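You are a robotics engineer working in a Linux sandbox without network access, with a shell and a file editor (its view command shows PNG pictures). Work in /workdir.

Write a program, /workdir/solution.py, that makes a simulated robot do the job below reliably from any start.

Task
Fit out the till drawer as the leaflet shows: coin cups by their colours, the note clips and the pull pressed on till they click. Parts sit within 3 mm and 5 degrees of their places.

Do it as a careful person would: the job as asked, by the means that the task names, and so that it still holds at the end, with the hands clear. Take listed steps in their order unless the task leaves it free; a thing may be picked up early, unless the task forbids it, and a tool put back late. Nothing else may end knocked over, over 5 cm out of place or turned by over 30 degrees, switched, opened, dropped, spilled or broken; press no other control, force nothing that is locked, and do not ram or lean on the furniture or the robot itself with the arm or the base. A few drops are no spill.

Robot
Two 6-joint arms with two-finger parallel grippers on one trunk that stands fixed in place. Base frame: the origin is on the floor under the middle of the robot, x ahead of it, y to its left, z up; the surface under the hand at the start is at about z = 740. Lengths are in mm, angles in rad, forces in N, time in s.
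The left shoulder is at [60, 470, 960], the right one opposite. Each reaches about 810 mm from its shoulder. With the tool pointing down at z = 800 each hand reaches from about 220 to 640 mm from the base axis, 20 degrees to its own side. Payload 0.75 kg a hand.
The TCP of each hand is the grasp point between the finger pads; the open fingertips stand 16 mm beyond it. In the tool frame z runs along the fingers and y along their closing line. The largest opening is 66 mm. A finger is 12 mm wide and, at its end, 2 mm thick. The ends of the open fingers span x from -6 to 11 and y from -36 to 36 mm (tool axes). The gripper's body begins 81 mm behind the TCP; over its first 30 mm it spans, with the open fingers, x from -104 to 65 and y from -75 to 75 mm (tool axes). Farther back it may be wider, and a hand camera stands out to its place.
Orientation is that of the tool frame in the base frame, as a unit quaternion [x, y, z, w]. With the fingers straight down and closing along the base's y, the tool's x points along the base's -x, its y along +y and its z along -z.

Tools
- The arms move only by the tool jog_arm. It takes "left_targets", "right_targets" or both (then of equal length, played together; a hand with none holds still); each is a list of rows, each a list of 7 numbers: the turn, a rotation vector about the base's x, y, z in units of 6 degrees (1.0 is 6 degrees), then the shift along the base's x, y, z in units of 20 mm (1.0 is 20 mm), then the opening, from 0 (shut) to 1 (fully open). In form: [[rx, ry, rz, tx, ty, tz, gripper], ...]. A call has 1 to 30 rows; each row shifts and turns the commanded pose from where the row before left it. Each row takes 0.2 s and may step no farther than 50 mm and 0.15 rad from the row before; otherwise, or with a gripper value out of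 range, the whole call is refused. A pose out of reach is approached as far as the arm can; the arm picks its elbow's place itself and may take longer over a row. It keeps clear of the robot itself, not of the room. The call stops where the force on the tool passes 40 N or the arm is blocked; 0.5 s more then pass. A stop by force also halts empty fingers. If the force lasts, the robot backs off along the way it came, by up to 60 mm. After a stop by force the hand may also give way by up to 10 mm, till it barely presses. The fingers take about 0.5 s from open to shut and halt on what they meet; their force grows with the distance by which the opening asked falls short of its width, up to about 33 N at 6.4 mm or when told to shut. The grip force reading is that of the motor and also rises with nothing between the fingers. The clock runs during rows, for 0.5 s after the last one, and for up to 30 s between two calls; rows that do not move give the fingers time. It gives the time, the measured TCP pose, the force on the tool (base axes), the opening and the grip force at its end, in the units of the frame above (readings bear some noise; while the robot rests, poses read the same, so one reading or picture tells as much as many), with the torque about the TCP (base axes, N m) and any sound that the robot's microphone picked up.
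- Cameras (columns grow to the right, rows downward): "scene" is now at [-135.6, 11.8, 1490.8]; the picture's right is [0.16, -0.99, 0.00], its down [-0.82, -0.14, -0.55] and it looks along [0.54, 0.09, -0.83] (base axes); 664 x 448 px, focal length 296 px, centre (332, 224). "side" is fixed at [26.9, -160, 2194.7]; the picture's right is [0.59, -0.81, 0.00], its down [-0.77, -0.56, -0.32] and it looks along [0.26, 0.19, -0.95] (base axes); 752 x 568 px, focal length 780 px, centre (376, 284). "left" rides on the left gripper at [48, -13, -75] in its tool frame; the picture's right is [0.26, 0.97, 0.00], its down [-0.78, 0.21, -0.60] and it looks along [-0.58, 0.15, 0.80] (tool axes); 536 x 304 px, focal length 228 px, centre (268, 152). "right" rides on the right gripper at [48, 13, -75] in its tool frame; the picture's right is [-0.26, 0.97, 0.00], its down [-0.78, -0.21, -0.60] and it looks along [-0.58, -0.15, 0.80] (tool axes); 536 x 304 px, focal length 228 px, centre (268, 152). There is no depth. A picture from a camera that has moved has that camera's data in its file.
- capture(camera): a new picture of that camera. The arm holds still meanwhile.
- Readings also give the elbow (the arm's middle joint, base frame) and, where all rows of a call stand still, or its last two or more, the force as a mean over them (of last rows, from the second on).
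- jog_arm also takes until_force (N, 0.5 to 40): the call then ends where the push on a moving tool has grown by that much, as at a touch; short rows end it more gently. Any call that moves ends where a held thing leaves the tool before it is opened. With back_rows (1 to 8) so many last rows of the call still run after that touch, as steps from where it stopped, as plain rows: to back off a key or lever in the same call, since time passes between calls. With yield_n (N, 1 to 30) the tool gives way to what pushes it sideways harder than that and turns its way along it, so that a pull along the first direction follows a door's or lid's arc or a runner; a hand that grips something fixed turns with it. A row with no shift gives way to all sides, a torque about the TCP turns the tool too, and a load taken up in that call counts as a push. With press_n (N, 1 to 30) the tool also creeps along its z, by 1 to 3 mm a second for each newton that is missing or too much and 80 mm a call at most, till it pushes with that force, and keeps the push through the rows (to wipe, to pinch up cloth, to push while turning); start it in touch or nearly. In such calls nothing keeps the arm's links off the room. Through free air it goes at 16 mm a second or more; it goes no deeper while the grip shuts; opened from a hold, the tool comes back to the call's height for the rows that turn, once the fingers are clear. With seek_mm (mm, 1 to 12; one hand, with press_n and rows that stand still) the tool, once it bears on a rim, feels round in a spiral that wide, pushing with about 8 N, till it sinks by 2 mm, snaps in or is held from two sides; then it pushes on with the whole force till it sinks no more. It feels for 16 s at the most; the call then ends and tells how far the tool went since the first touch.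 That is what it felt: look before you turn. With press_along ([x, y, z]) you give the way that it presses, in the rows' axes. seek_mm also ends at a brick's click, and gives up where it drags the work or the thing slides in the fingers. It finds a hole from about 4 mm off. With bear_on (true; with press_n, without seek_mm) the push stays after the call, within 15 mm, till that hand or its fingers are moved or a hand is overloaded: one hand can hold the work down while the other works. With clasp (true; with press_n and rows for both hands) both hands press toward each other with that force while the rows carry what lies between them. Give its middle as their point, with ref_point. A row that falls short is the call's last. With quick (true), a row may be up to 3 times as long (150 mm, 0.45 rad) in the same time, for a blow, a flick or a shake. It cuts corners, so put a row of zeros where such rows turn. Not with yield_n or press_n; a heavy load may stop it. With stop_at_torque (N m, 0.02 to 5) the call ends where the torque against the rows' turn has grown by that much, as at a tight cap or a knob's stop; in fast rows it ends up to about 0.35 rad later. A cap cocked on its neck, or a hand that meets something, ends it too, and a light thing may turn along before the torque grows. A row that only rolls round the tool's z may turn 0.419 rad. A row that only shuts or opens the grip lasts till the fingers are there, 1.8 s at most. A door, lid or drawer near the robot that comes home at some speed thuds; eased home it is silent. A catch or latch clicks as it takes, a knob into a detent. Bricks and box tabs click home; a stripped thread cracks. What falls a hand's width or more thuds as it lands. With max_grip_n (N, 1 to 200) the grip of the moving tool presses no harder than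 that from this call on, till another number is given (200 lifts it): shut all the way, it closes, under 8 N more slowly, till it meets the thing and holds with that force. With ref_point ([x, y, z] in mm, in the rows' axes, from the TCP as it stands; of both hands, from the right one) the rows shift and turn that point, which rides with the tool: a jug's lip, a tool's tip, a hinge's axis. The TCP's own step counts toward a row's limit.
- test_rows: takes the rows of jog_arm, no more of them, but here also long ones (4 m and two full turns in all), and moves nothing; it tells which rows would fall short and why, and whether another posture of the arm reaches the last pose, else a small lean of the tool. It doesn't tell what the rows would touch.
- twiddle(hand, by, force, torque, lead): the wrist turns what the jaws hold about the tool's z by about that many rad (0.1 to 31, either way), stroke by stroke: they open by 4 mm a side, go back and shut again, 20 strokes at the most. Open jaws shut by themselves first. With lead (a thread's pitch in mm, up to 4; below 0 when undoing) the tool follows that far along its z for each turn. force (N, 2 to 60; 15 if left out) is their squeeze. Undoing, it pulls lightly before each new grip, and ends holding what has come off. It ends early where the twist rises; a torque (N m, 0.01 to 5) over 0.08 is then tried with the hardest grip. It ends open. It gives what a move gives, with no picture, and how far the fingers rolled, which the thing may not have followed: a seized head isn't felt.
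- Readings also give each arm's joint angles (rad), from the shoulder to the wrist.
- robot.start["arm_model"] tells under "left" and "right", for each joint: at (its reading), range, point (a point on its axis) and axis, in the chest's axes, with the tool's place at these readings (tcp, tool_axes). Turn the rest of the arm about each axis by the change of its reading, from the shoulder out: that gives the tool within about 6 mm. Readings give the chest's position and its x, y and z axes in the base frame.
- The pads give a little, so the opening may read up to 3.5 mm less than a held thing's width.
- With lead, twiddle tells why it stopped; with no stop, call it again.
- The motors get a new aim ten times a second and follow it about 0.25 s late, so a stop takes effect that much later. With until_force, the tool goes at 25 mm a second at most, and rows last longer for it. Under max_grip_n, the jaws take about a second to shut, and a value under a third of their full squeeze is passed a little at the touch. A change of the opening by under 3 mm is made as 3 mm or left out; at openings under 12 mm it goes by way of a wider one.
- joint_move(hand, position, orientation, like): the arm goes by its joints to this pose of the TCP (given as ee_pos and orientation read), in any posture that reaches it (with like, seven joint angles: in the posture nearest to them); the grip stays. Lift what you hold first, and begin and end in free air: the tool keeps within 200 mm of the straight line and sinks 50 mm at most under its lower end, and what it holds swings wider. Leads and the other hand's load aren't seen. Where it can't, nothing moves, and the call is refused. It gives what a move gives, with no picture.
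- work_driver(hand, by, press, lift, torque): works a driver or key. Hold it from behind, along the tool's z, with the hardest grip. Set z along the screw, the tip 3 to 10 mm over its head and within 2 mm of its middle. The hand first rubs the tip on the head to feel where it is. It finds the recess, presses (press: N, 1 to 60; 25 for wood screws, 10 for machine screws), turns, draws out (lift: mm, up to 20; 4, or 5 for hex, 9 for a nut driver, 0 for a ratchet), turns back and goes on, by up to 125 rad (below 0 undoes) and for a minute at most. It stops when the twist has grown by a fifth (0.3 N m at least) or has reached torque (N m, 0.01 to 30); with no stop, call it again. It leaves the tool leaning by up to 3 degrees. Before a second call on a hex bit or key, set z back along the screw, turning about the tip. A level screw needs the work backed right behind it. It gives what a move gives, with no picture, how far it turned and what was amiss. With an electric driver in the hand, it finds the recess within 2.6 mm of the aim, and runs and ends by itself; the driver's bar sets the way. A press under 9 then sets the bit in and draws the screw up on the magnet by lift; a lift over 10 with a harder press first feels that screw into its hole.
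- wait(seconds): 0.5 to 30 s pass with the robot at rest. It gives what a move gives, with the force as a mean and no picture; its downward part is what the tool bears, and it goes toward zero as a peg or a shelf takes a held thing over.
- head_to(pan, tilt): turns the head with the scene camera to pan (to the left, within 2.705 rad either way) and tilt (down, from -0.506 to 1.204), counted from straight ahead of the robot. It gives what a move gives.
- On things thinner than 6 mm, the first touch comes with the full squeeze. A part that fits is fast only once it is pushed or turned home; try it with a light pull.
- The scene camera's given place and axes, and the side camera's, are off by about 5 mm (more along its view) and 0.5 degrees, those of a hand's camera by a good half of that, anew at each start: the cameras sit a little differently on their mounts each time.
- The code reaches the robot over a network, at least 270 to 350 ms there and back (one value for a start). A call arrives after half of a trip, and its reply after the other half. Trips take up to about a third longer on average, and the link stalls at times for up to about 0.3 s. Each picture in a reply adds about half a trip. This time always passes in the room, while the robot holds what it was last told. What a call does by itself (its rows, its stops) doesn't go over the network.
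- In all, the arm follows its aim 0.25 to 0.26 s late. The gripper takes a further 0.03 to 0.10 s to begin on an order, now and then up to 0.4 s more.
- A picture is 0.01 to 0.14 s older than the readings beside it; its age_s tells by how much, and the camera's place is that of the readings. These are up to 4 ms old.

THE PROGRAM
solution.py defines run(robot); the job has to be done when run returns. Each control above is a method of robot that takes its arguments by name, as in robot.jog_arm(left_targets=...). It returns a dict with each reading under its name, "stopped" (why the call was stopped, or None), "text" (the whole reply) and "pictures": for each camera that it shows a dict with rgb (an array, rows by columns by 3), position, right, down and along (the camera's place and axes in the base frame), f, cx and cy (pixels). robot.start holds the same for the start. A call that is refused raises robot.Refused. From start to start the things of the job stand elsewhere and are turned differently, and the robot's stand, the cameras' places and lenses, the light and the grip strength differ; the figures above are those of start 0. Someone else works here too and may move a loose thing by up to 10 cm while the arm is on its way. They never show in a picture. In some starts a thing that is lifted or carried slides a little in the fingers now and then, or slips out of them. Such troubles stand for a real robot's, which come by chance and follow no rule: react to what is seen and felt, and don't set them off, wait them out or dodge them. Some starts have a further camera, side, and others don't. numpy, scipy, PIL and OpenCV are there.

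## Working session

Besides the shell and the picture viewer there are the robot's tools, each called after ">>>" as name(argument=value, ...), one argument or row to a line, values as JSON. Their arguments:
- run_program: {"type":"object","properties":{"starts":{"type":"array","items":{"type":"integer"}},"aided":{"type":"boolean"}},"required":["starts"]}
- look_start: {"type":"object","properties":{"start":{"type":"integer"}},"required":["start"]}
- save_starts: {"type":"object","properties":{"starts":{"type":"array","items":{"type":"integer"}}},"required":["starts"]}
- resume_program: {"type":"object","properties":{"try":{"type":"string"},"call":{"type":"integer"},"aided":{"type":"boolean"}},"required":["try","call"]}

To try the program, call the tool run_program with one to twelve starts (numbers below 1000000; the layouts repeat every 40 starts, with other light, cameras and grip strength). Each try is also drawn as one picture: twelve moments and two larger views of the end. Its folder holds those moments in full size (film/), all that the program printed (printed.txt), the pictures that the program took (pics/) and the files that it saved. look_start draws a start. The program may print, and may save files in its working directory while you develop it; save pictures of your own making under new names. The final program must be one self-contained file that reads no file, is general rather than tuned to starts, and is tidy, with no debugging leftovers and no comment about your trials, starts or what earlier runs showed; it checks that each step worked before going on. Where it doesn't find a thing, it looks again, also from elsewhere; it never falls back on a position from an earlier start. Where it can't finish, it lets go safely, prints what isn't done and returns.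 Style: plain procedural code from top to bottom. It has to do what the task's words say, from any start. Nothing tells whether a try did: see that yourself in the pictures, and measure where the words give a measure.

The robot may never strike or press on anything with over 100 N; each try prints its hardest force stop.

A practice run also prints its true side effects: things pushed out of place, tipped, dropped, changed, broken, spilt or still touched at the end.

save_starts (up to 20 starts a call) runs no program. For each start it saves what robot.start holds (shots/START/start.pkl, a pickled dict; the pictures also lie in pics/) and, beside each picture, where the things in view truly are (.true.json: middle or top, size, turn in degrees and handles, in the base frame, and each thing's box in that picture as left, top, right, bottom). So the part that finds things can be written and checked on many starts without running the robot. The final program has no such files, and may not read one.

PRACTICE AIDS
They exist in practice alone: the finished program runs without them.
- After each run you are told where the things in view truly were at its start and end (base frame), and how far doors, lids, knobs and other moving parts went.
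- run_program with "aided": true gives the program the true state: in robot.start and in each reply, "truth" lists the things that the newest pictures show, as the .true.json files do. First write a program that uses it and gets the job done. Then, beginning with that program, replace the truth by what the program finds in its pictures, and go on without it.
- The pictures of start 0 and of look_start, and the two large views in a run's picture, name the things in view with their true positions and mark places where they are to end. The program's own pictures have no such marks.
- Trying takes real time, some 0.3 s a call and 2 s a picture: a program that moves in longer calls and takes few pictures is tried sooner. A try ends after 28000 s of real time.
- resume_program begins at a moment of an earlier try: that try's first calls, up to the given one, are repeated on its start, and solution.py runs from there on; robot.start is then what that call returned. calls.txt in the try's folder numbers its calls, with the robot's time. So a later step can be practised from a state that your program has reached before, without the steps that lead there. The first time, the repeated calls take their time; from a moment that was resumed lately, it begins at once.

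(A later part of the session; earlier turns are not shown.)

View /workdir/v/o0.png

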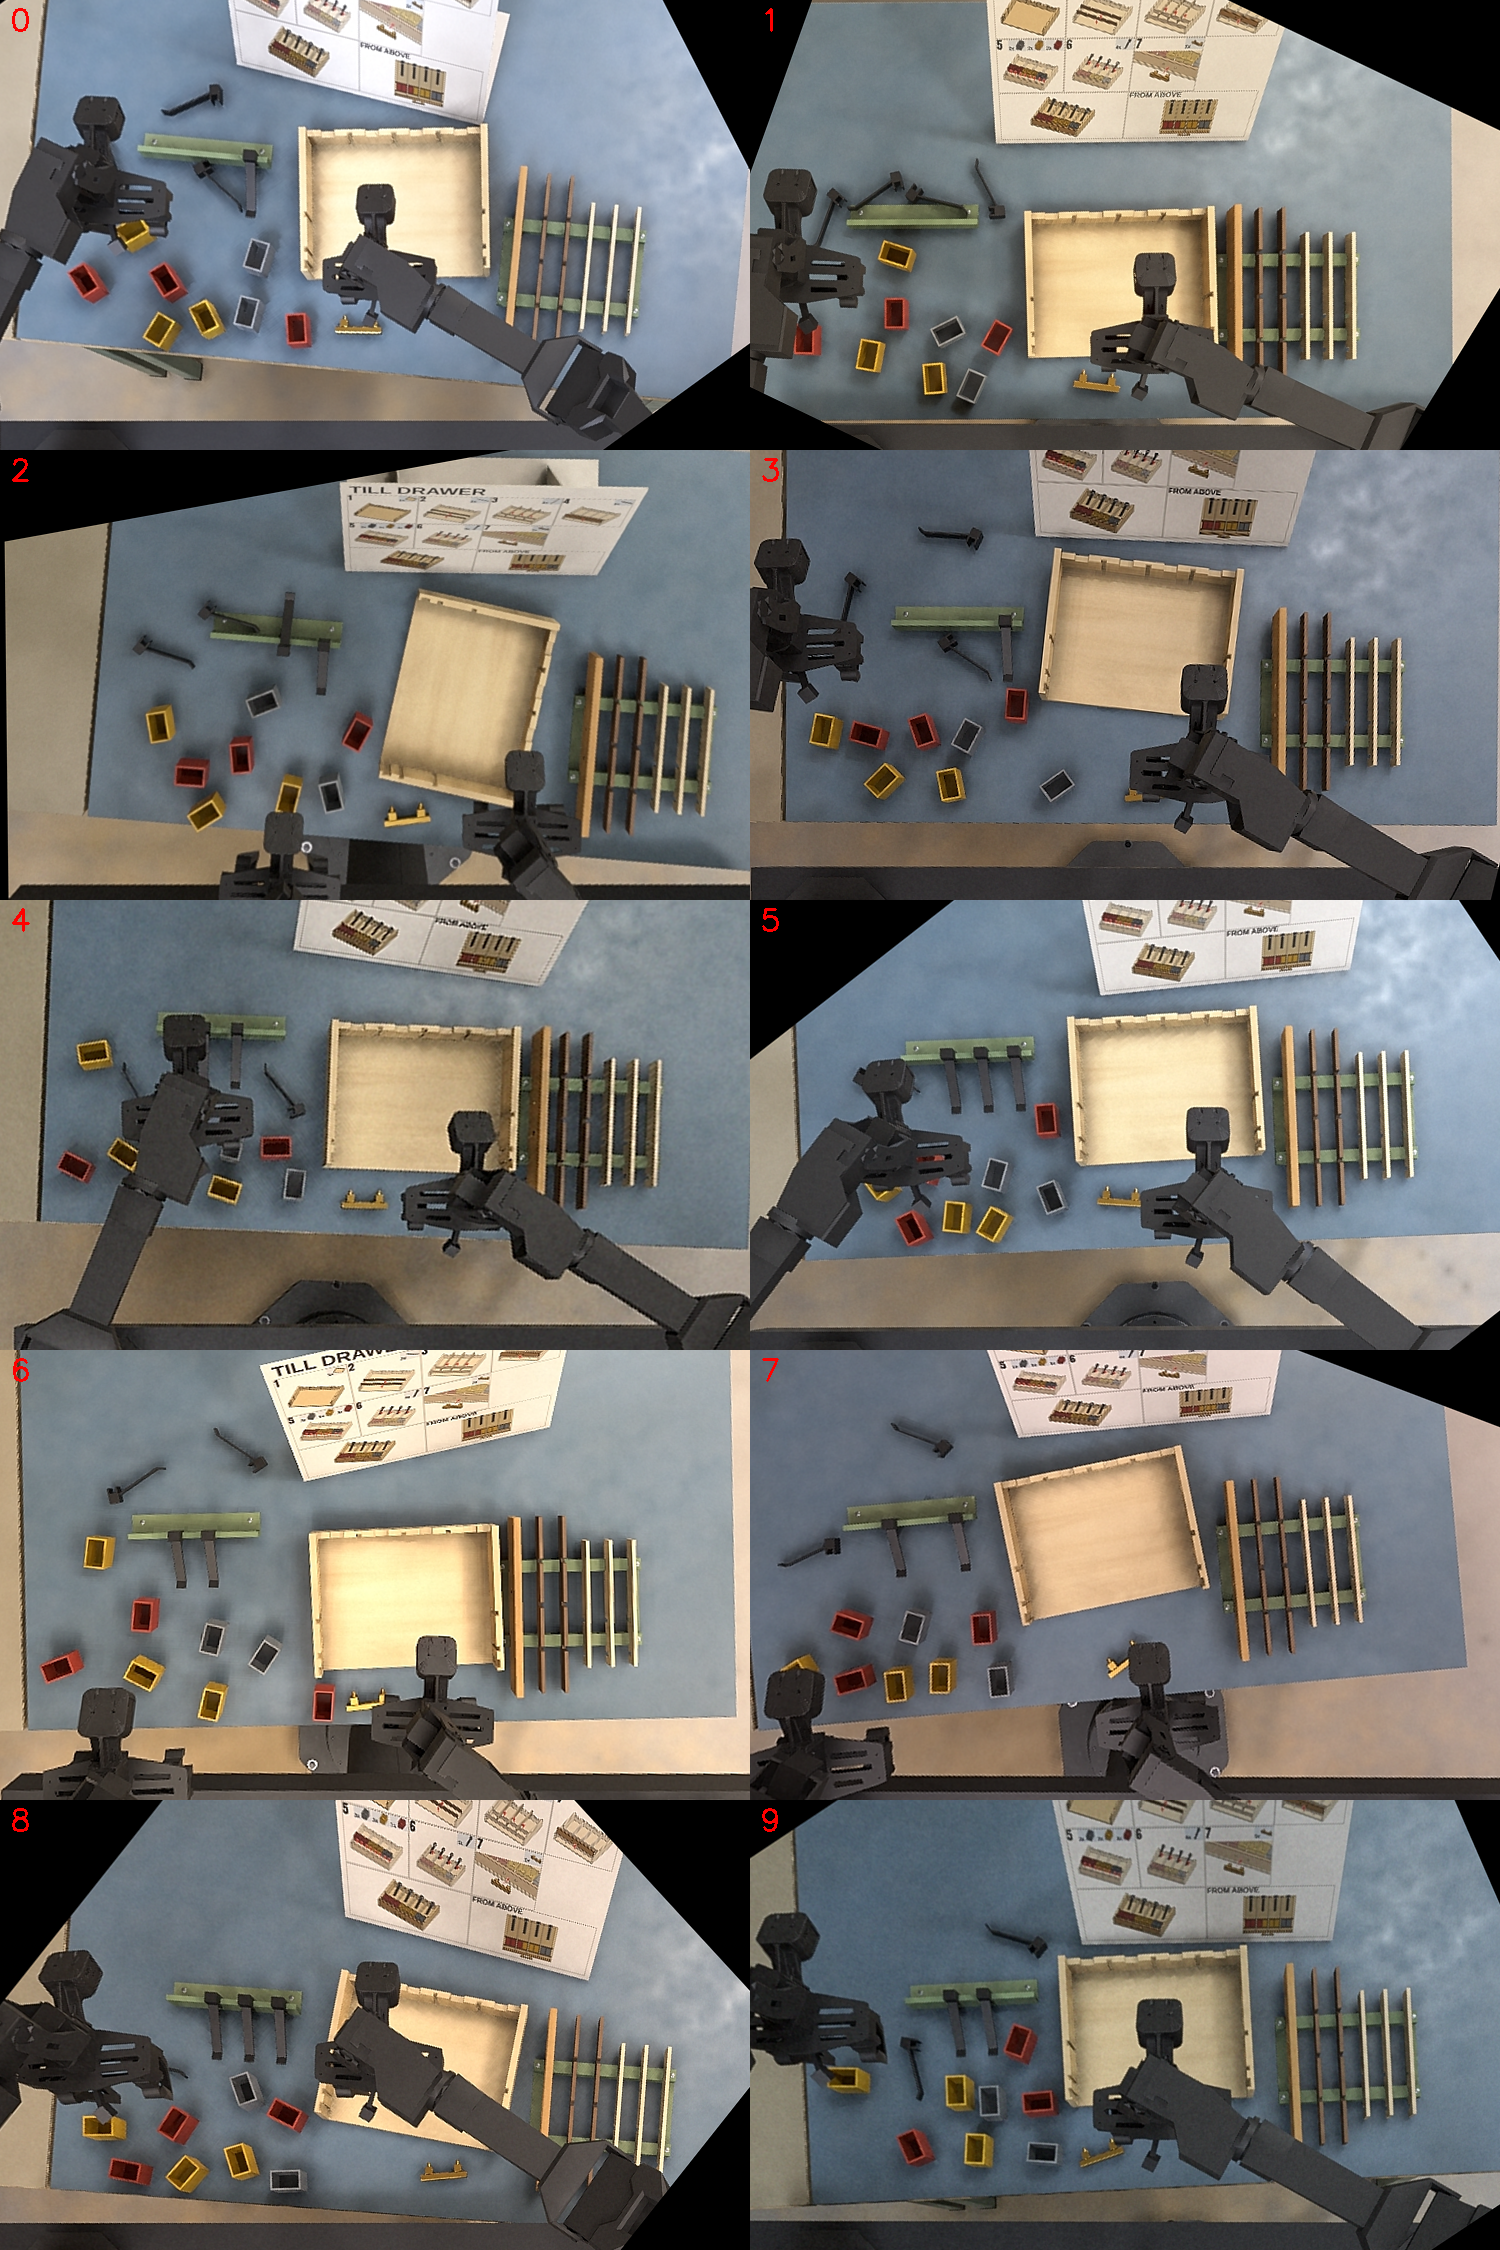

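View /workdir/v/o1.png

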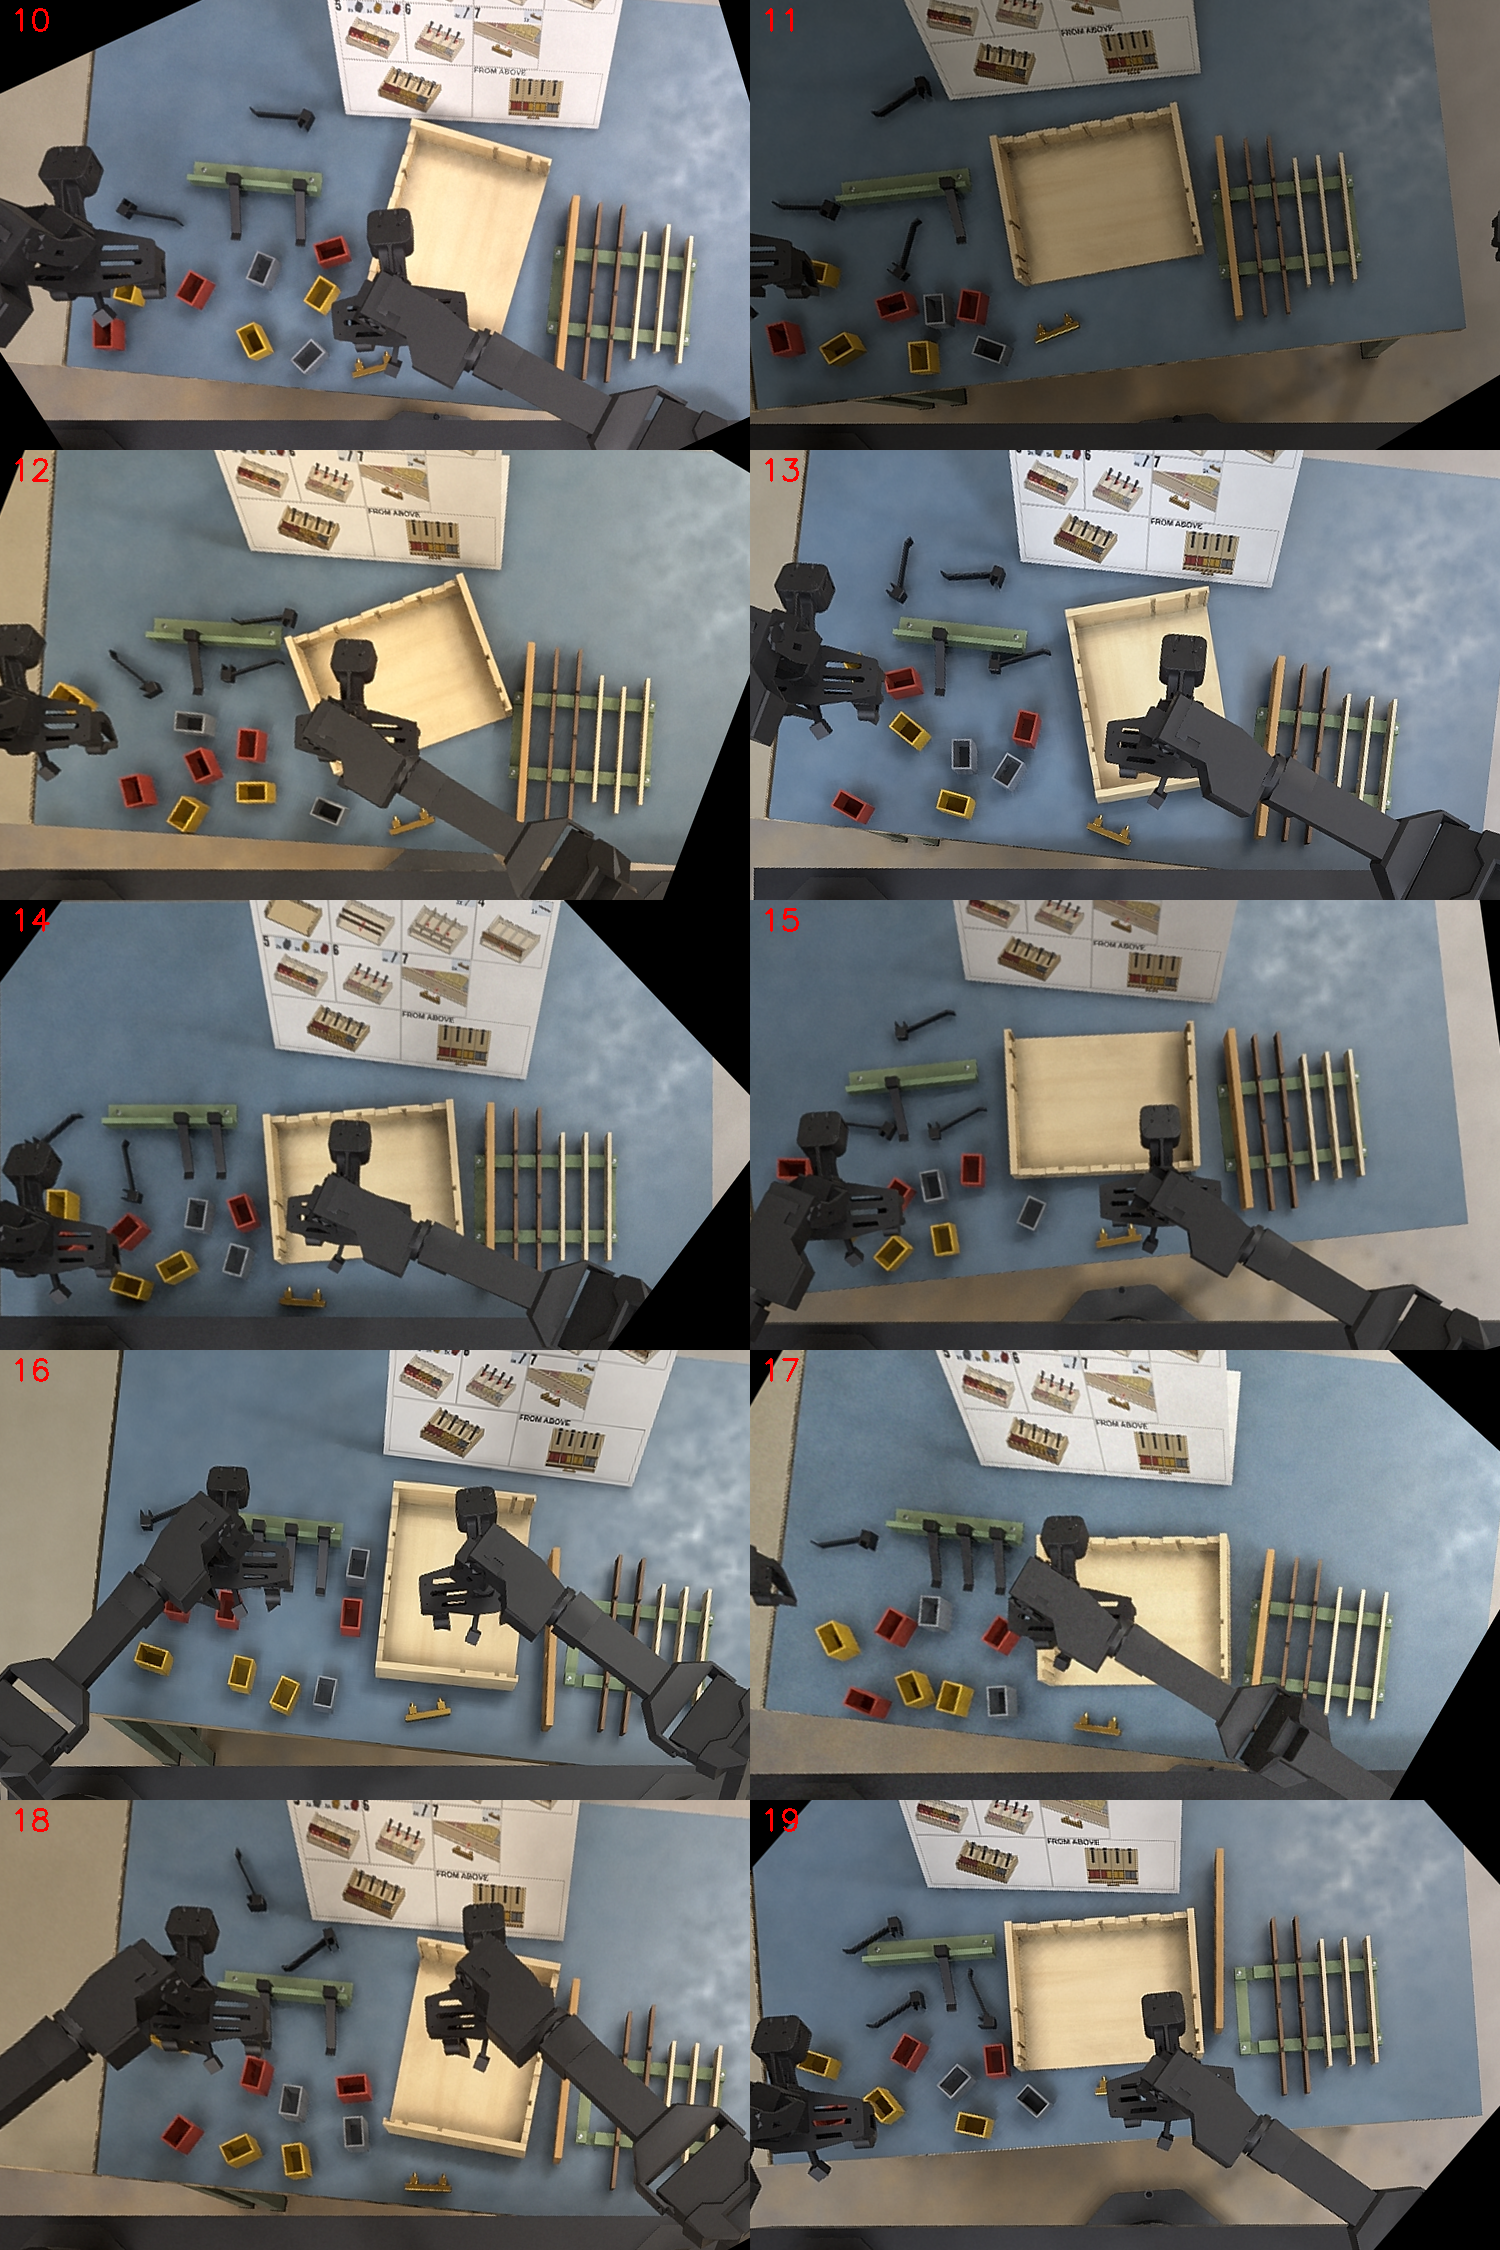

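View /workdir/v/o2.png

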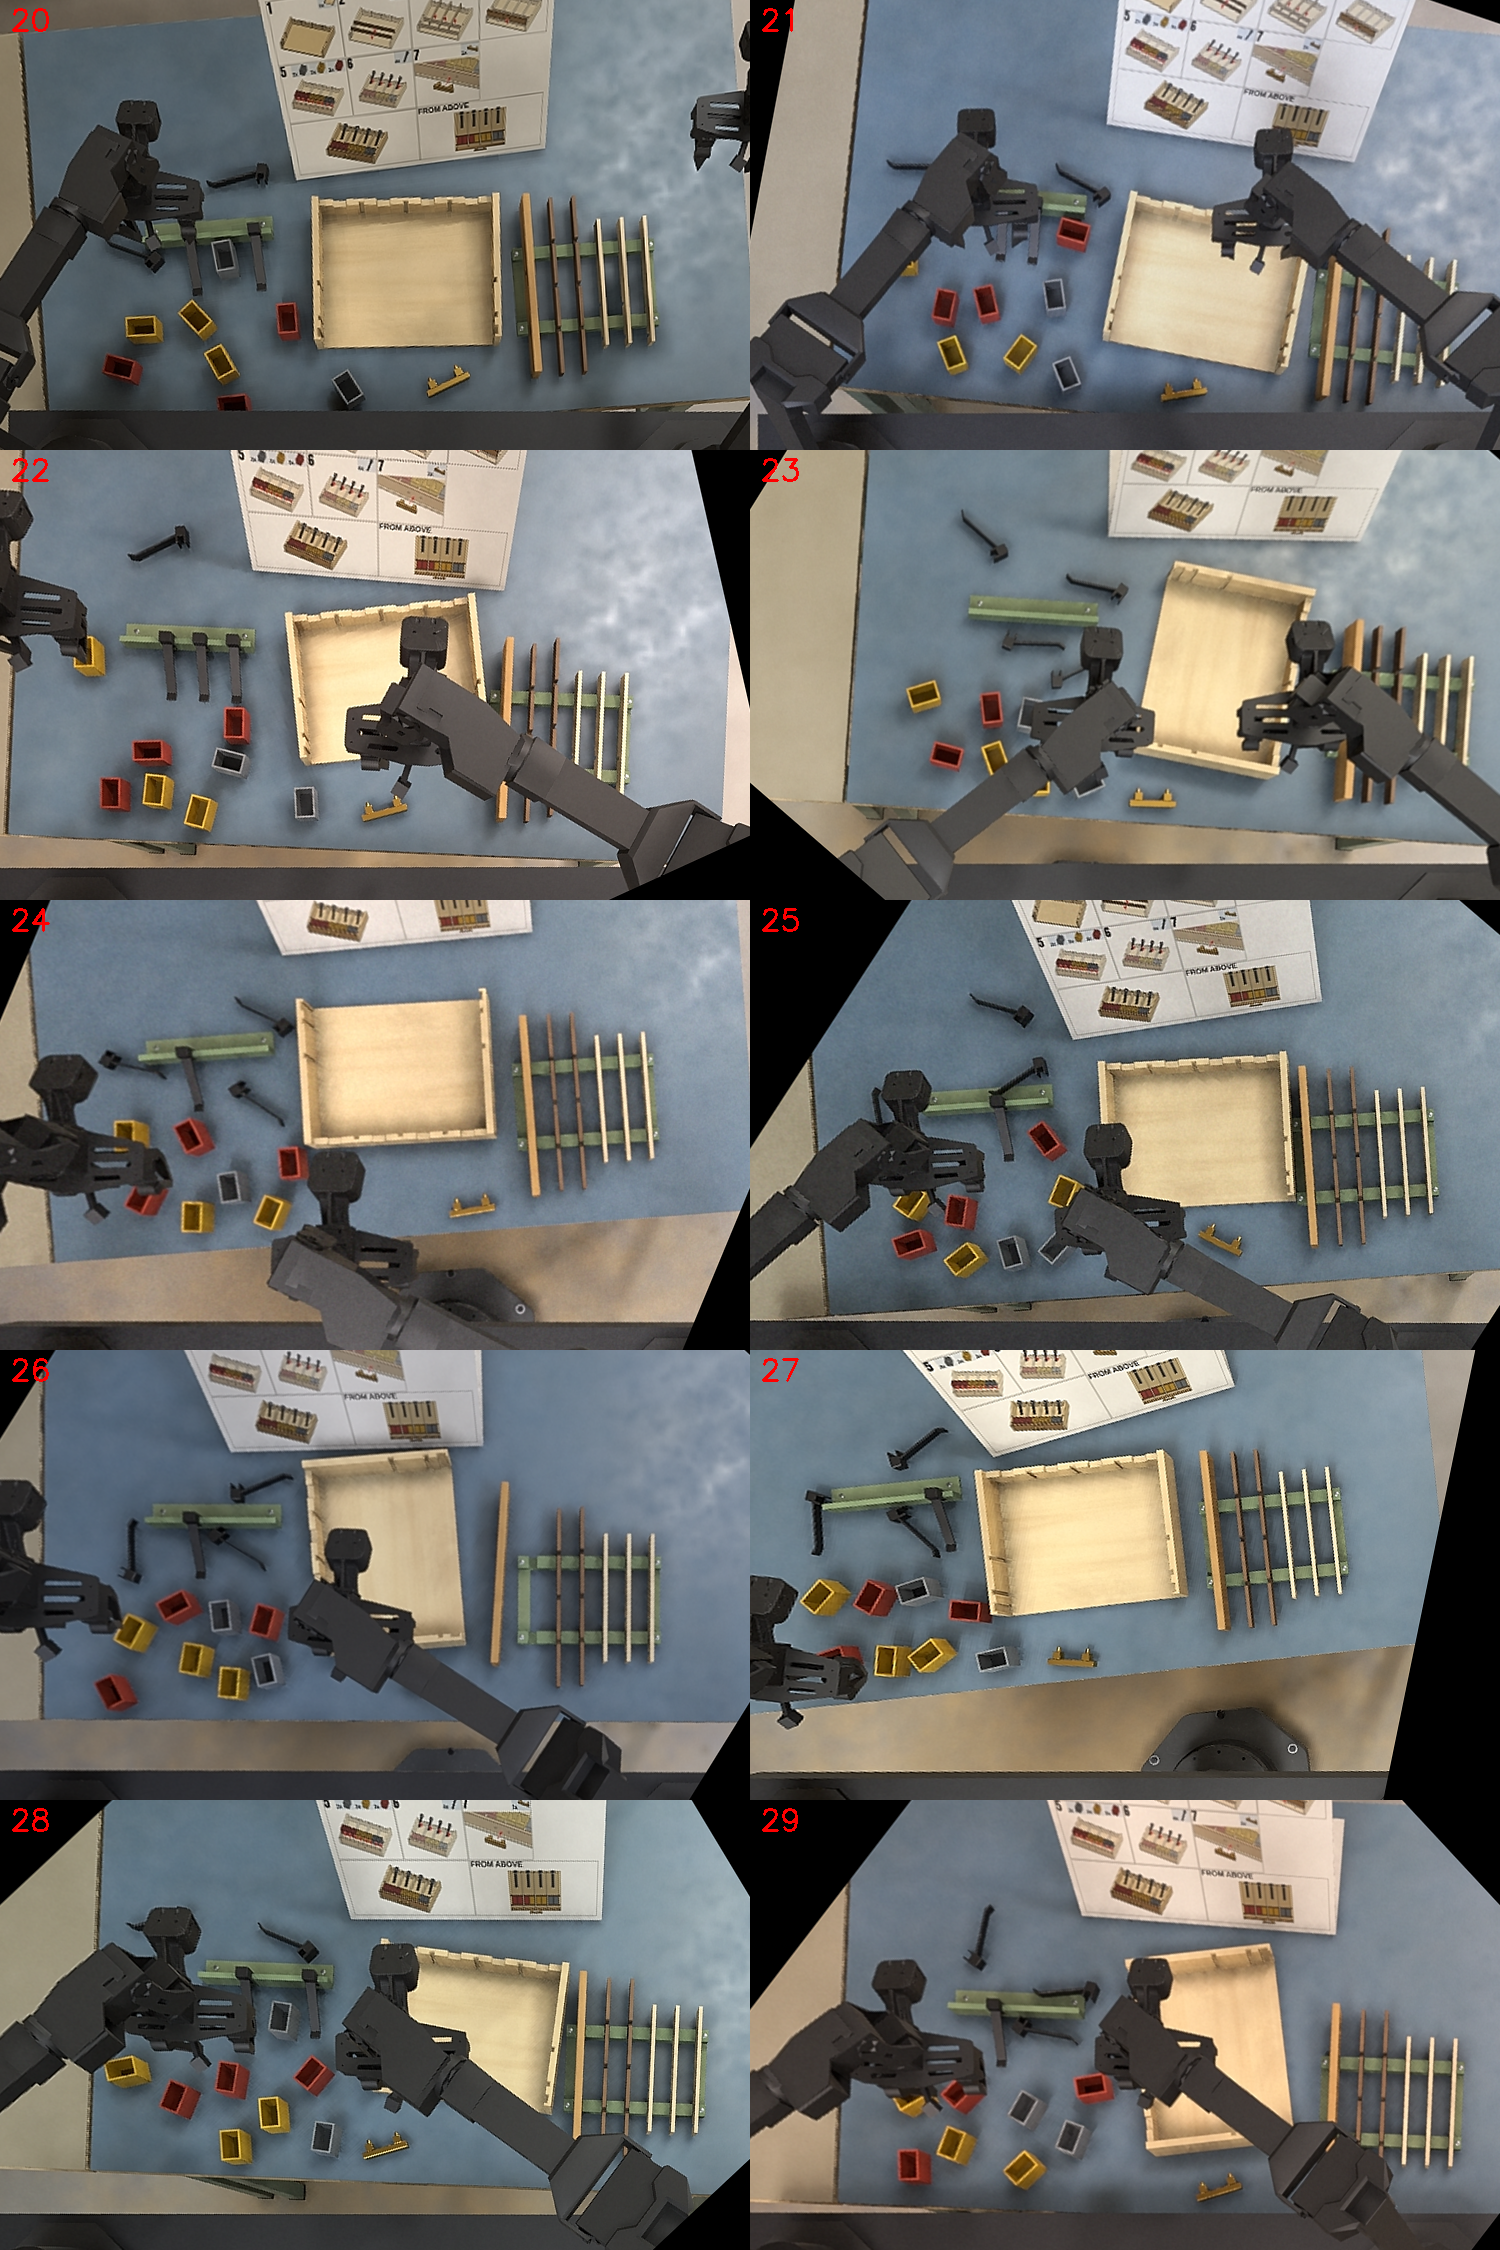

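View /workdir/v/o3.png

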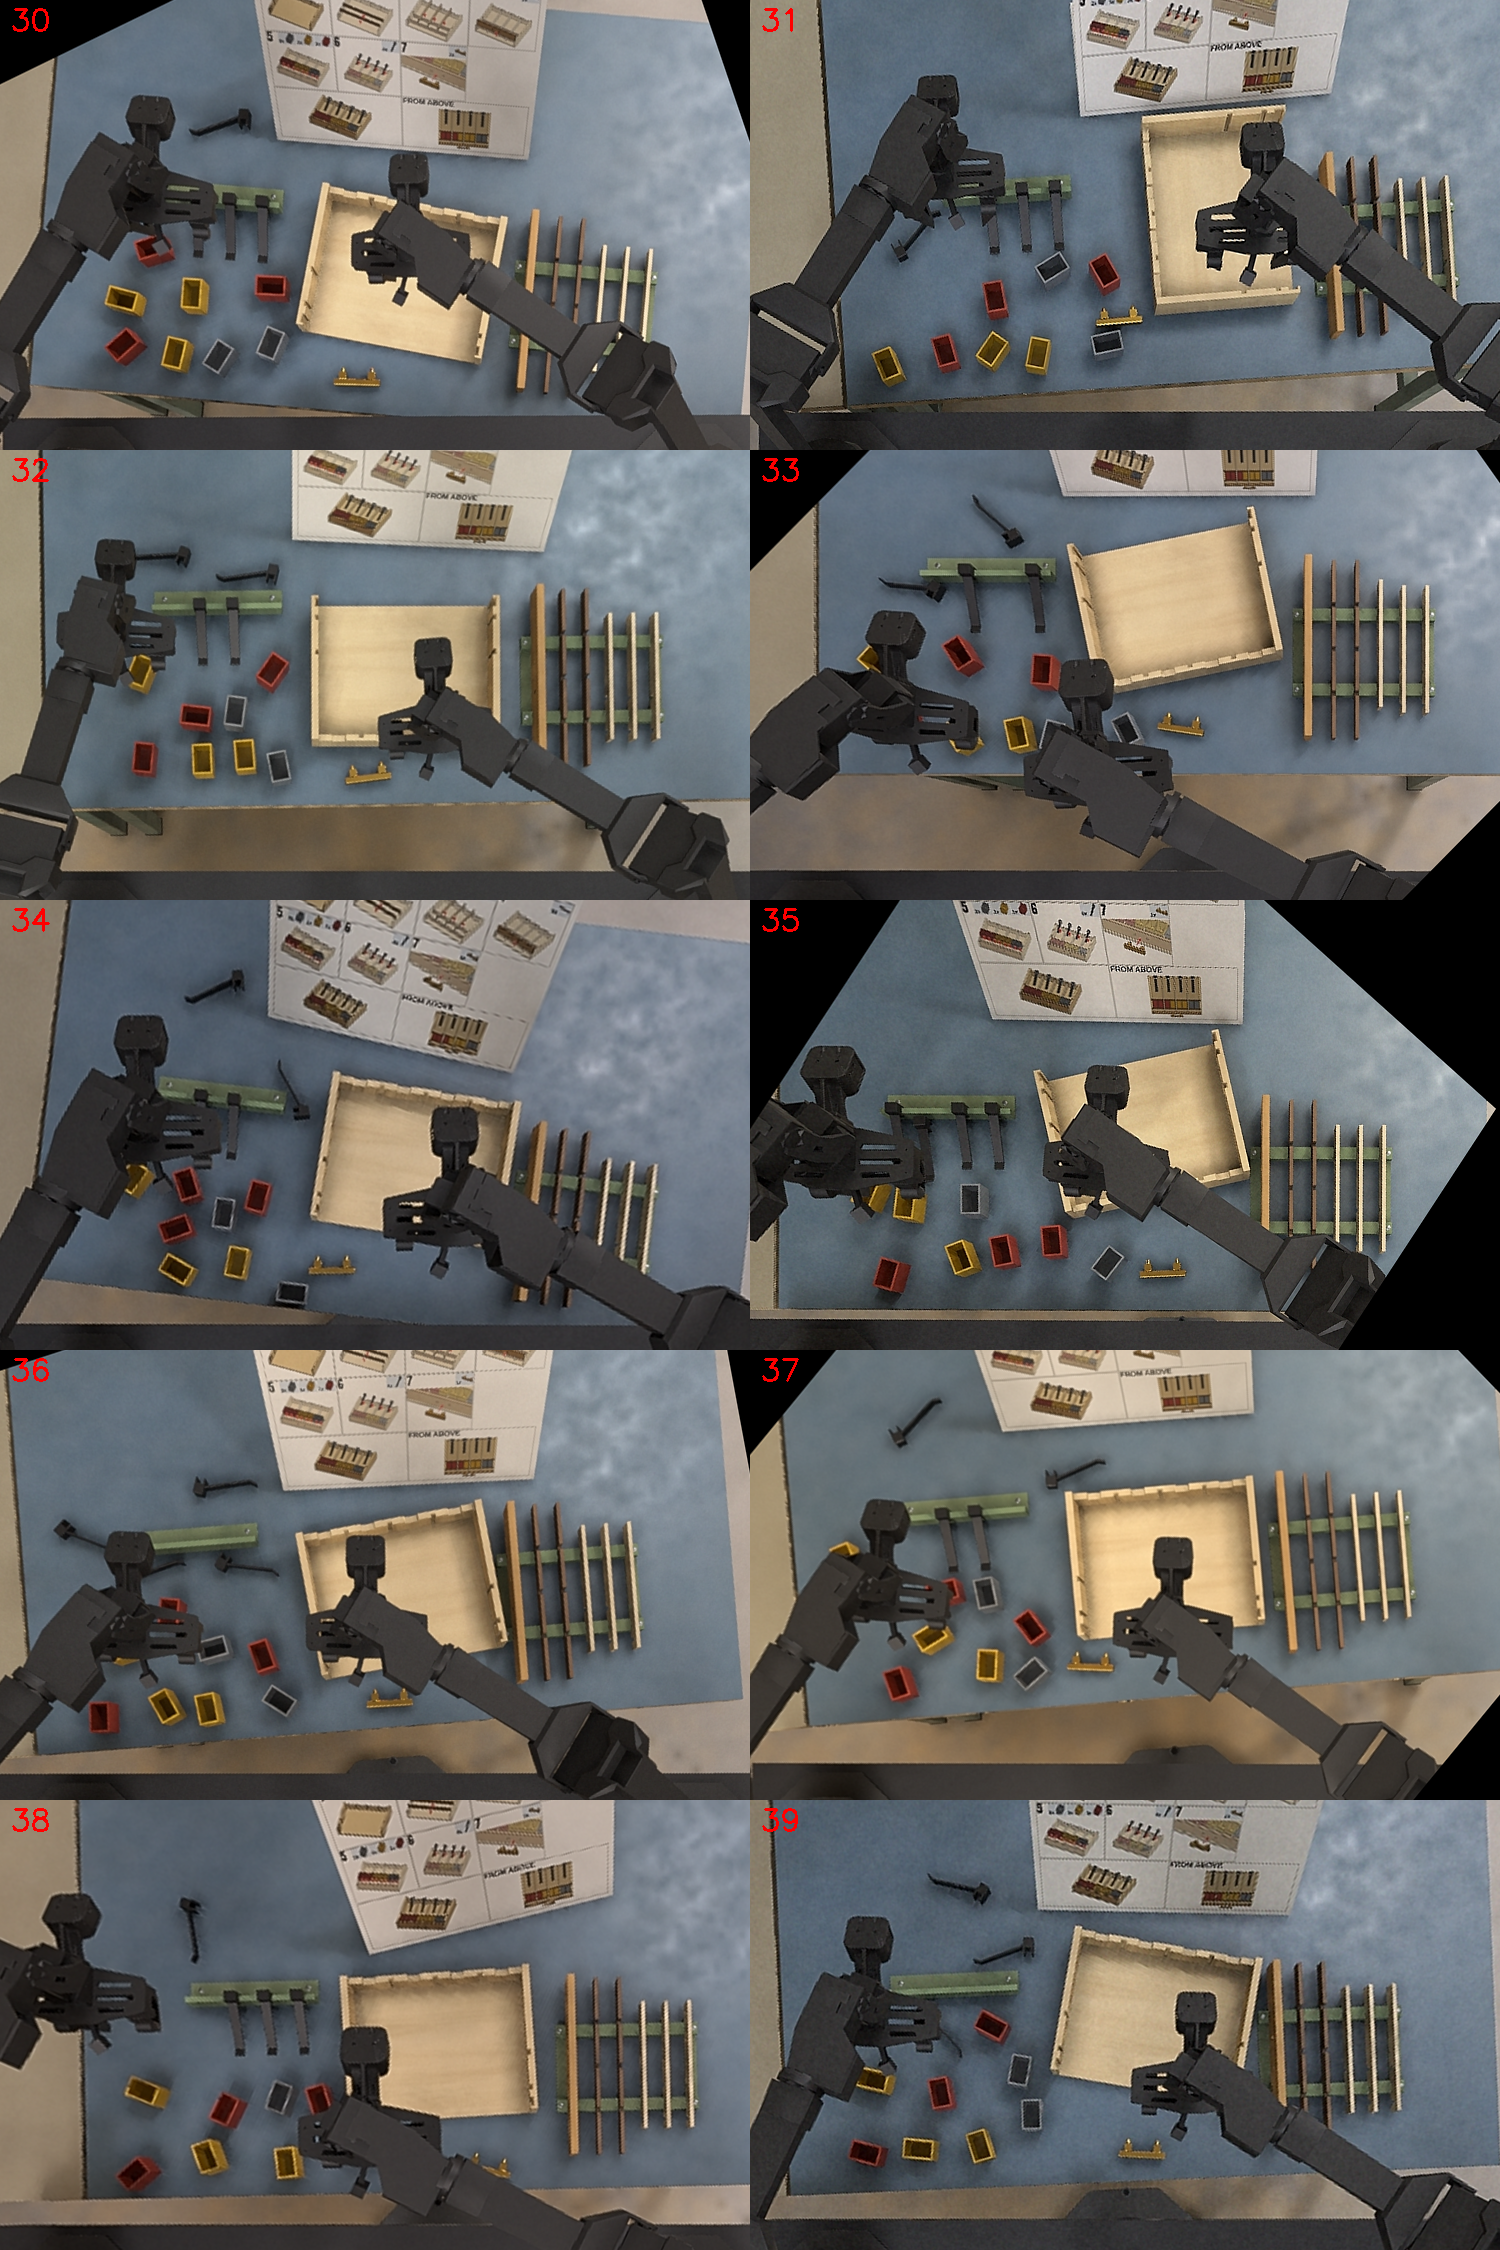

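```bash
cd /workdir; cat > solution.py <<'E'
import numpy as np, pickle, time, os, sys
from scipy.spatial.transform import Rotation as Rot
def run(robot):
    print([a for a in dir(robot) if not a.startswith('_')], os.getcwd(), os.cpu_count(), sys.version)
    print(robot.start.keys())
    print(robot.start.get('truth'))
    S={'r':robot.start}
    def pose(h):
        r=S['r']; return np.array(r[h+'_ee_pos']),Rot.from_quat(r[h+'_orientation'])
    def go(h,p,R,g=1.0):
        p0,R0=pose(h)
        d=np.array(p)-p0; w=(R*R0.inv()).as_rotvec()
        n=int(max(1,np.ceil(np.linalg.norm(d)/30),np.ceil(np.linalg.norm(w)/0.12)))
        rows=[list(np.degrees(w)/6/n)+list(d/20/n)+[g]]*n
        t=time.time()
        r=robot.jog_arm(**{h+'_targets':rows}); S['r']=r
        p1,R1=pose(h)
        print('go',h,np.round(p,1),'err',np.round(p1-p,1),np.round(np.degrees((R1*R.inv()).as_rotvec()),2),'F',r[h+'_wrist_force'],r['stopped'],list(r.get('pictures',{})),round(time.time()-t,2),r['time_s'])
        return r
    D=Rot.from_quat([0,1,0,0])
    def ori(yaw=0,pitch=0): return Rot.from_euler('z',yaw,degrees=True)*Rot.from_euler('y',-pitch,degrees=True)*D
    r=go('right',[450,-20,950],ori())
    print(r['text']); print(r.keys())
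    t=time.time(); r=robot.capture(camera='right'); print(r['text'],r.keys(),time.time()-t)
    for i in range(3): go('right',[450,-20,950],ori())
    for p,pi in [([620,-20,900],20),([660,-20,900],20),([660,40,960],30),([660,-100,960],30),([680,-110,860],20),([680,0,860],20)]:
        go('right',p,ori(0,pi)); robot.capture(camera='right')
    print(robot.head_to(pan=0,tilt=0.9)['text'])
E
```

```text
(no output)
```

>>> run_program(
  starts=[0],
  aided=true,
)

```text
start 0: the program ran to its end; ended at 17 s after 18 calls; force stops 0; side effects: none; picture: runs/004_start0/film.png
truly, at the start (base frame, mm): till drawer box middle [541.0, -10.0, 767.0], turned -89.0 degrees; long divider middle [445.0, -248.0, 757.0], turned -5.0 degrees; long divider middle [441.0, -286.0, 757.0], turned -5.0 degrees; short divider middle [438.0, -324.0, 757.0], turned -5.0 degrees; short divider middle [434.0, -362.0, 757.0], turned -5.0 degrees; short divider middle [430.0, -400.0, 757.0], turned -5.0 degrees; oak front middle [449.0, -205.0, 767.0], turned 175.0 degrees; coin cup middle [412.0, 365.0, 760.0], turned -59.0 degrees; coin cup middle [412.0, 497.0, 760.0], turned 122.0 degrees; coin cup middle [333.0, 151.0, 760.0], turned -86.0 degrees; coin cup middle [351.0, 301.0, 760.0], turned -64.0 degrees; coin cup middle [493.0, 420.0, 760.0], turned -150.0 degrees; coin cup middle [331.0, 374.0, 760.0], turned 58.0 degrees; coin cup middle [360.0, 232.0, 760.0], turned -104.0 degrees; coin cup middle [452.0, 216.0, 760.0], turned -107.0 degrees; brass pull middle [346.0, 53.0, 748.0], turned -91.0 degrees
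truly, at the end (base frame, mm): till drawer box middle [541.0, -10.0, 767.0], turned -89.0 degrees; long divider middle [445.0, -248.0, 757.0], turned -5.0 degrees; long divider middle [441.0, -286.0, 757.0], turned -5.0 degrees; short divider middle [438.0, -324.0, 757.0], turned -5.0 degrees; short divider middle [434.0, -362.0, 757.0], turned -5.0 degrees; short divider middle [430.0, -400.0, 757.0], turned -5.0 degrees; oak front middle [449.0, -205.0, 767.0], turned 175.0 degrees; coin cup middle [412.0, 365.0, 760.0], turned -59.0 degrees; coin cup middle [412.0, 497.0, 760.0], turned 122.0 degrees; coin cup middle [333.0, 151.0, 760.0], turned -86.0 degrees; coin cup middle [351.0, 301.0, 760.0], turned -64.0 degrees; coin cup middle [493.0, 420.0, 760.0], turned -150.0 degrees; coin cup middle [331.0, 374.0, 760.0], turned 58.0 degrees; coin cup middle [360.0, 232.0, 760.0], turned -104.0 degrees; coin cup middle [452.0, 216.0, 760.0], turned -107.0 degrees; brass pull middle [346.0, 53.0, 748.0], turned -91.0 degrees
w a turn about the tool's z of: [2.094, -3.84]
chest position: [0.2, 0.1, 960.0]
chest axes: [[1.0, 0.0, 0.0], [0.0, 1.0, 0.0], [0.0, 0.0, 1.0]]
head pan, tilt: [0.164, 0.988]
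dict_keys(['stopped', 'text', 'time_s', 'left_ee_pos', 'left_orientation', 'left_wrist_force', 'left_wrist_torque', 'left_width', 'left_grasp_force', 'left_joint angles', 'left_elbow', 'right_ee_pos', 'right_orientation', 'right_wrist_force', 'right_wrist_torque', 'right_width', 'right_grasp_force', 'right_joint angles', 'right_elbow', 'right hand out of reach, approached as far as the arm can', "right joints allow a turn about the tool's z of", 'chest position', 'chest axes', 'head pan, tilt', 'truth', 'pictures'])
taken dict_keys(['stopped', 'text', 'taken', 'truth', 'pictures']) 0.6602671146392822
go right [450 -20 950] err [-30.9  -2.8   0.8] [-0.23  0.34  0.23] F [-2.0, -3.4, 0.5] None [] 1.21 3.0
go right [450 -20 950] err [-29.5  -2.2   1.1] [0.11 0.11 0.34] F [-1.7, -1.3, 0.6] None [] 0.91 4.1
go right [450 -20 950] err [-29.2  -2.3   0.7] [0.11 0.23 0.23] F [-0.8, -1.5, 1.0] None [] 0.99 5.2
go right [620 -20 900] err [-196.4   -3.6   50. ] [ 0.17 20.    0.38] F [-2.0, -0.7, 1.2] None [] 1.57 6.5
go right [660 -20 900] err [-233.4   -5.1   49.5] [ 0.07 19.54  0.25] F [-1.6, -1.2, 2.1] None [] 0.96 8.2
go right [660  40 960] err [-231.8  -64.6  -10.6] [ 0.31 29.2   0.2 ] F [-0.7, -0.8, 1.6] None [] 0.92 9.9
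go right [ 660 -100  960] err [-205.5   63.4  -13.1] [ 0.17 26.1  -0.19] F [-2.0, -1.7, 0.0] None [] 1.39 11.7
go right [ 680 -110  860] err [-210.    68.1   85.1] [7.000e-01 1.415e+01 1.000e-02] F [-0.3, 0.2, 2.1] None [] 1.04 13.4
go right [680   0 860] err [-209.9  -41.9   80.8] [ 0.45 14.38  0.08] F [-1.9, -2.2, 1.4] None [] 0.89 15.0
time_s: 17.1
left_ee_pos: [408.9, 303.4, 1050.5]
left_orientation: [0.002, 1.0, 0.006, -0.01]
left_wrist_force: [-2.0, 0.9, -1.1]
left_wrist_torque: [-0.06, -0.04, -0.01]
left_width: 66.0
left_grasp_force: 0.0
left_joint angles: [0.447, 0.106, 0.0, 1.47, -0.002, 1.588, 0.443]
left_elbow: [142.0, 430.9, 1252.1]
right_ee_pos: [470.1, -41.8, 940.8]
right_orientation: [0.0, 0.999, 0.004, 0.049]
right_wrist_force: [-1.0, -1.9, 1.1]
right_wrist_torque: [0.13, -0.01, -0.04]
right_width: 66.0
right_grasp_force: 0.1
right_joint angles: [0.829, 1.061, 0.0, 0.222, -0.068, 1.787, 0.81]
right_elbow: [255.8, -255.0, 1053.9]
chest position: [0.2, 0.1, 960.0]
chest axes: [[1.0, 0.0, 0.0], [0.0, 1.0, 0.0], [0.0, 0.0, 1.0]]
head pan, tilt: [-0.002, 0.901]
```

```bash
cd /workdir; head -c 5200 runs/004_start0/printed.txt | cut -c1-420; ls runs/004_start0 runs/004_start0/pics; head -5 runs/004_start0/calls.txt | cut -c1-200
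```

```text
['Refused', 'start'] /workdir/runs/004_start0 2 3.13.15 (main, Aug  5 2026, 12:25:43) [GCC 15.3.0]
dict_keys(['stopped', 'text', 'time_s', 'left_ee_pos', 'left_orientation', 'left_wrist_force', 'left_wrist_torque', 'left_width', 'left_grasp_force', 'left_joint angles', 'left_elbow', 'right_ee_pos', 'right_orientation', 'right_wrist_force', 'right_wrist_torque', 'right_width', 'right_grasp_force', 'right_joint angles', 'right_elbow', 'chest position', 'chest axes', 'head pan, tilt', 'truth', 'pictures', 'arm_model'
[{'name': 'till drawer box', 'centre': [541.0, -10.0, 767.0], 'size': [304.0, 232.0, 54.0], 'yaw': -89.0, 'tilt': 0, 'foot_top_z': [740.0, 794.0]}, {'name': 'long divider', 'centre': [445.0, -248.0, 757.0], 'size': [290.0, 6.0, 26.0], 'yaw': -5.0, 'tilt': 0, 'foot_top_z': [744.0, 770.0]}, {'name': 'long divider', 'centre': [441.0, -286.0, 757.0], 'size': [290.0, 6.0, 26.0], 'yaw': -5.0, 'tilt': 0, 'foot_top_z': [744.
go right [450 -20 950] err [-31.   -2.9   1. ] [-0.11  0.34  0.  ] F [-4.5, -4.8, -1.3] None [] 1.22 1.4
time_s: 1.4
left_ee_pos: [408.9, 303.4, 1050.5]
left_orientation: [0.002, 1.0, 0.006, -0.01]
left_wrist_force: [-1.0, 1.0, -1.1]
left_wrist_torque: [-0.05, -0.03, -0.04]
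left_width: 66.0
left_grasp_force: 0.0
left_joint angles: [0.447, 0.106, 0.0, 1.47, -0.002, 1.588, 0.443]
left_elbow: [142.0, 430.9, 1252.1]
right_ee_pos: [419.0, -22.9, 951.0]
right_orientation: [0.0, 1.0, -0.001, -0.003]
right_wrist_force: [-4.5, -4.8, -1.3]
right_wrist_torque: [-0.02, 0.0, -0.09]
right_width: 66.0
right_grasp_force: 0.1
right_joint angles: [0.894, 1.014, 0.0, 0.278, 0.003, 1.857, 0.894]
right_elbow: [238.9, -247.1, 1068.0]
right hand out of reach, approached as far as the arm can: row 3 (row 3: the arm is stretched; short by 5.0 mm and 0.0 rad)
right joints allow a turn about the tool's z of: [2.094, -3.84]
chest position: [0.2, 0.1, 960.0]
chest axes: [[1.0, 0.0, 0.0], [0.0, 1.0, 0.0], [0.0, 0.0, 1.0]]
head pan, tilt: [0.164, 0.988]
dict_keys(['stopped', 'text', 'time_s', 'left_ee_pos', 'left_orientation', 'left_wrist_force', 'left_wrist_torque', 'left_width', 'left_grasp_force', 'left_joint angles', 'left_elbow', 'right_ee_pos', 'right_orientation', 'right_wrist_force', 'right_wrist_torque', 'right_width', 'right_grasp_force', 'right_joint angles', 'right_elbow', 'right hand out of reach, approached as far as the arm can', "right joints allow a
taken dict_keys(['stopped', 'text', 'taken', 'truth', 'pictures']) 0.6602671146392822
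go right [450 -20 950] err [-30.9  -2.8   0.8] [-0.23  0.34  0.23] F [-2.0, -3.4, 0.5] None [] 1.21 3.0
go right [450 -20 950] err [-29.5  -2.2   1.1] [0.11 0.11 0.34] F [-1.7, -1.3, 0.6] None [] 0.91 4.1
go right [450 -20 950] err [-29.2  -2.3   0.7] [0.11 0.23 0.23] F [-0.8, -1.5, 1.0] None [] 0.99 5.2
go right [620 -20 900] err [-196.4   -3.6   50. ] [ 0.17 20.    0.38] F [-2.0, -0.7, 1.2] None [] 1.57 6.5
go right [660 -20 900] err [-233.4   -5.1   49.5] [ 0.07 19.54  0.25] F [-1.6, -1.2, 2.1] None [] 0.96 8.2
go right [660  40 960] err [-231.8  -64.6  -10.6] [ 0.31 29.2   0.2 ] F [-0.7, -0.8, 1.6] None [] 0.92 9.9
go right [ 660 -100  960] err [-205.5   63.4  -13.1] [ 0.17 26.1  -0.19] F [-2.0, -1.7, 0.0] None [] 1.39 11.7
go right [ 680 -110  860] err [-210.    68.1
runs/004_start0:
calls.txt
film
film.png
pics
printed.txt
solution.py

runs/004_start0/pics:
000_left.json
000_left.png
000_right.json
000_right.png
000_scene.json
000_scene.png
000_side.json
000_side.png
002_right.json
002_right.png
008_right.json
008_right.png
010_right.json
010_right.png
012_right.json
012_right.png
015_right.json
015_right.png
017_right.json
017_right.png
019_right.json
019_right.png
1 1.4 s jog_arm
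2 1.8 s capture
3 3.0 s jog_arm
4 4.1 s jog_arm
5 5.2 s jog_arm
```

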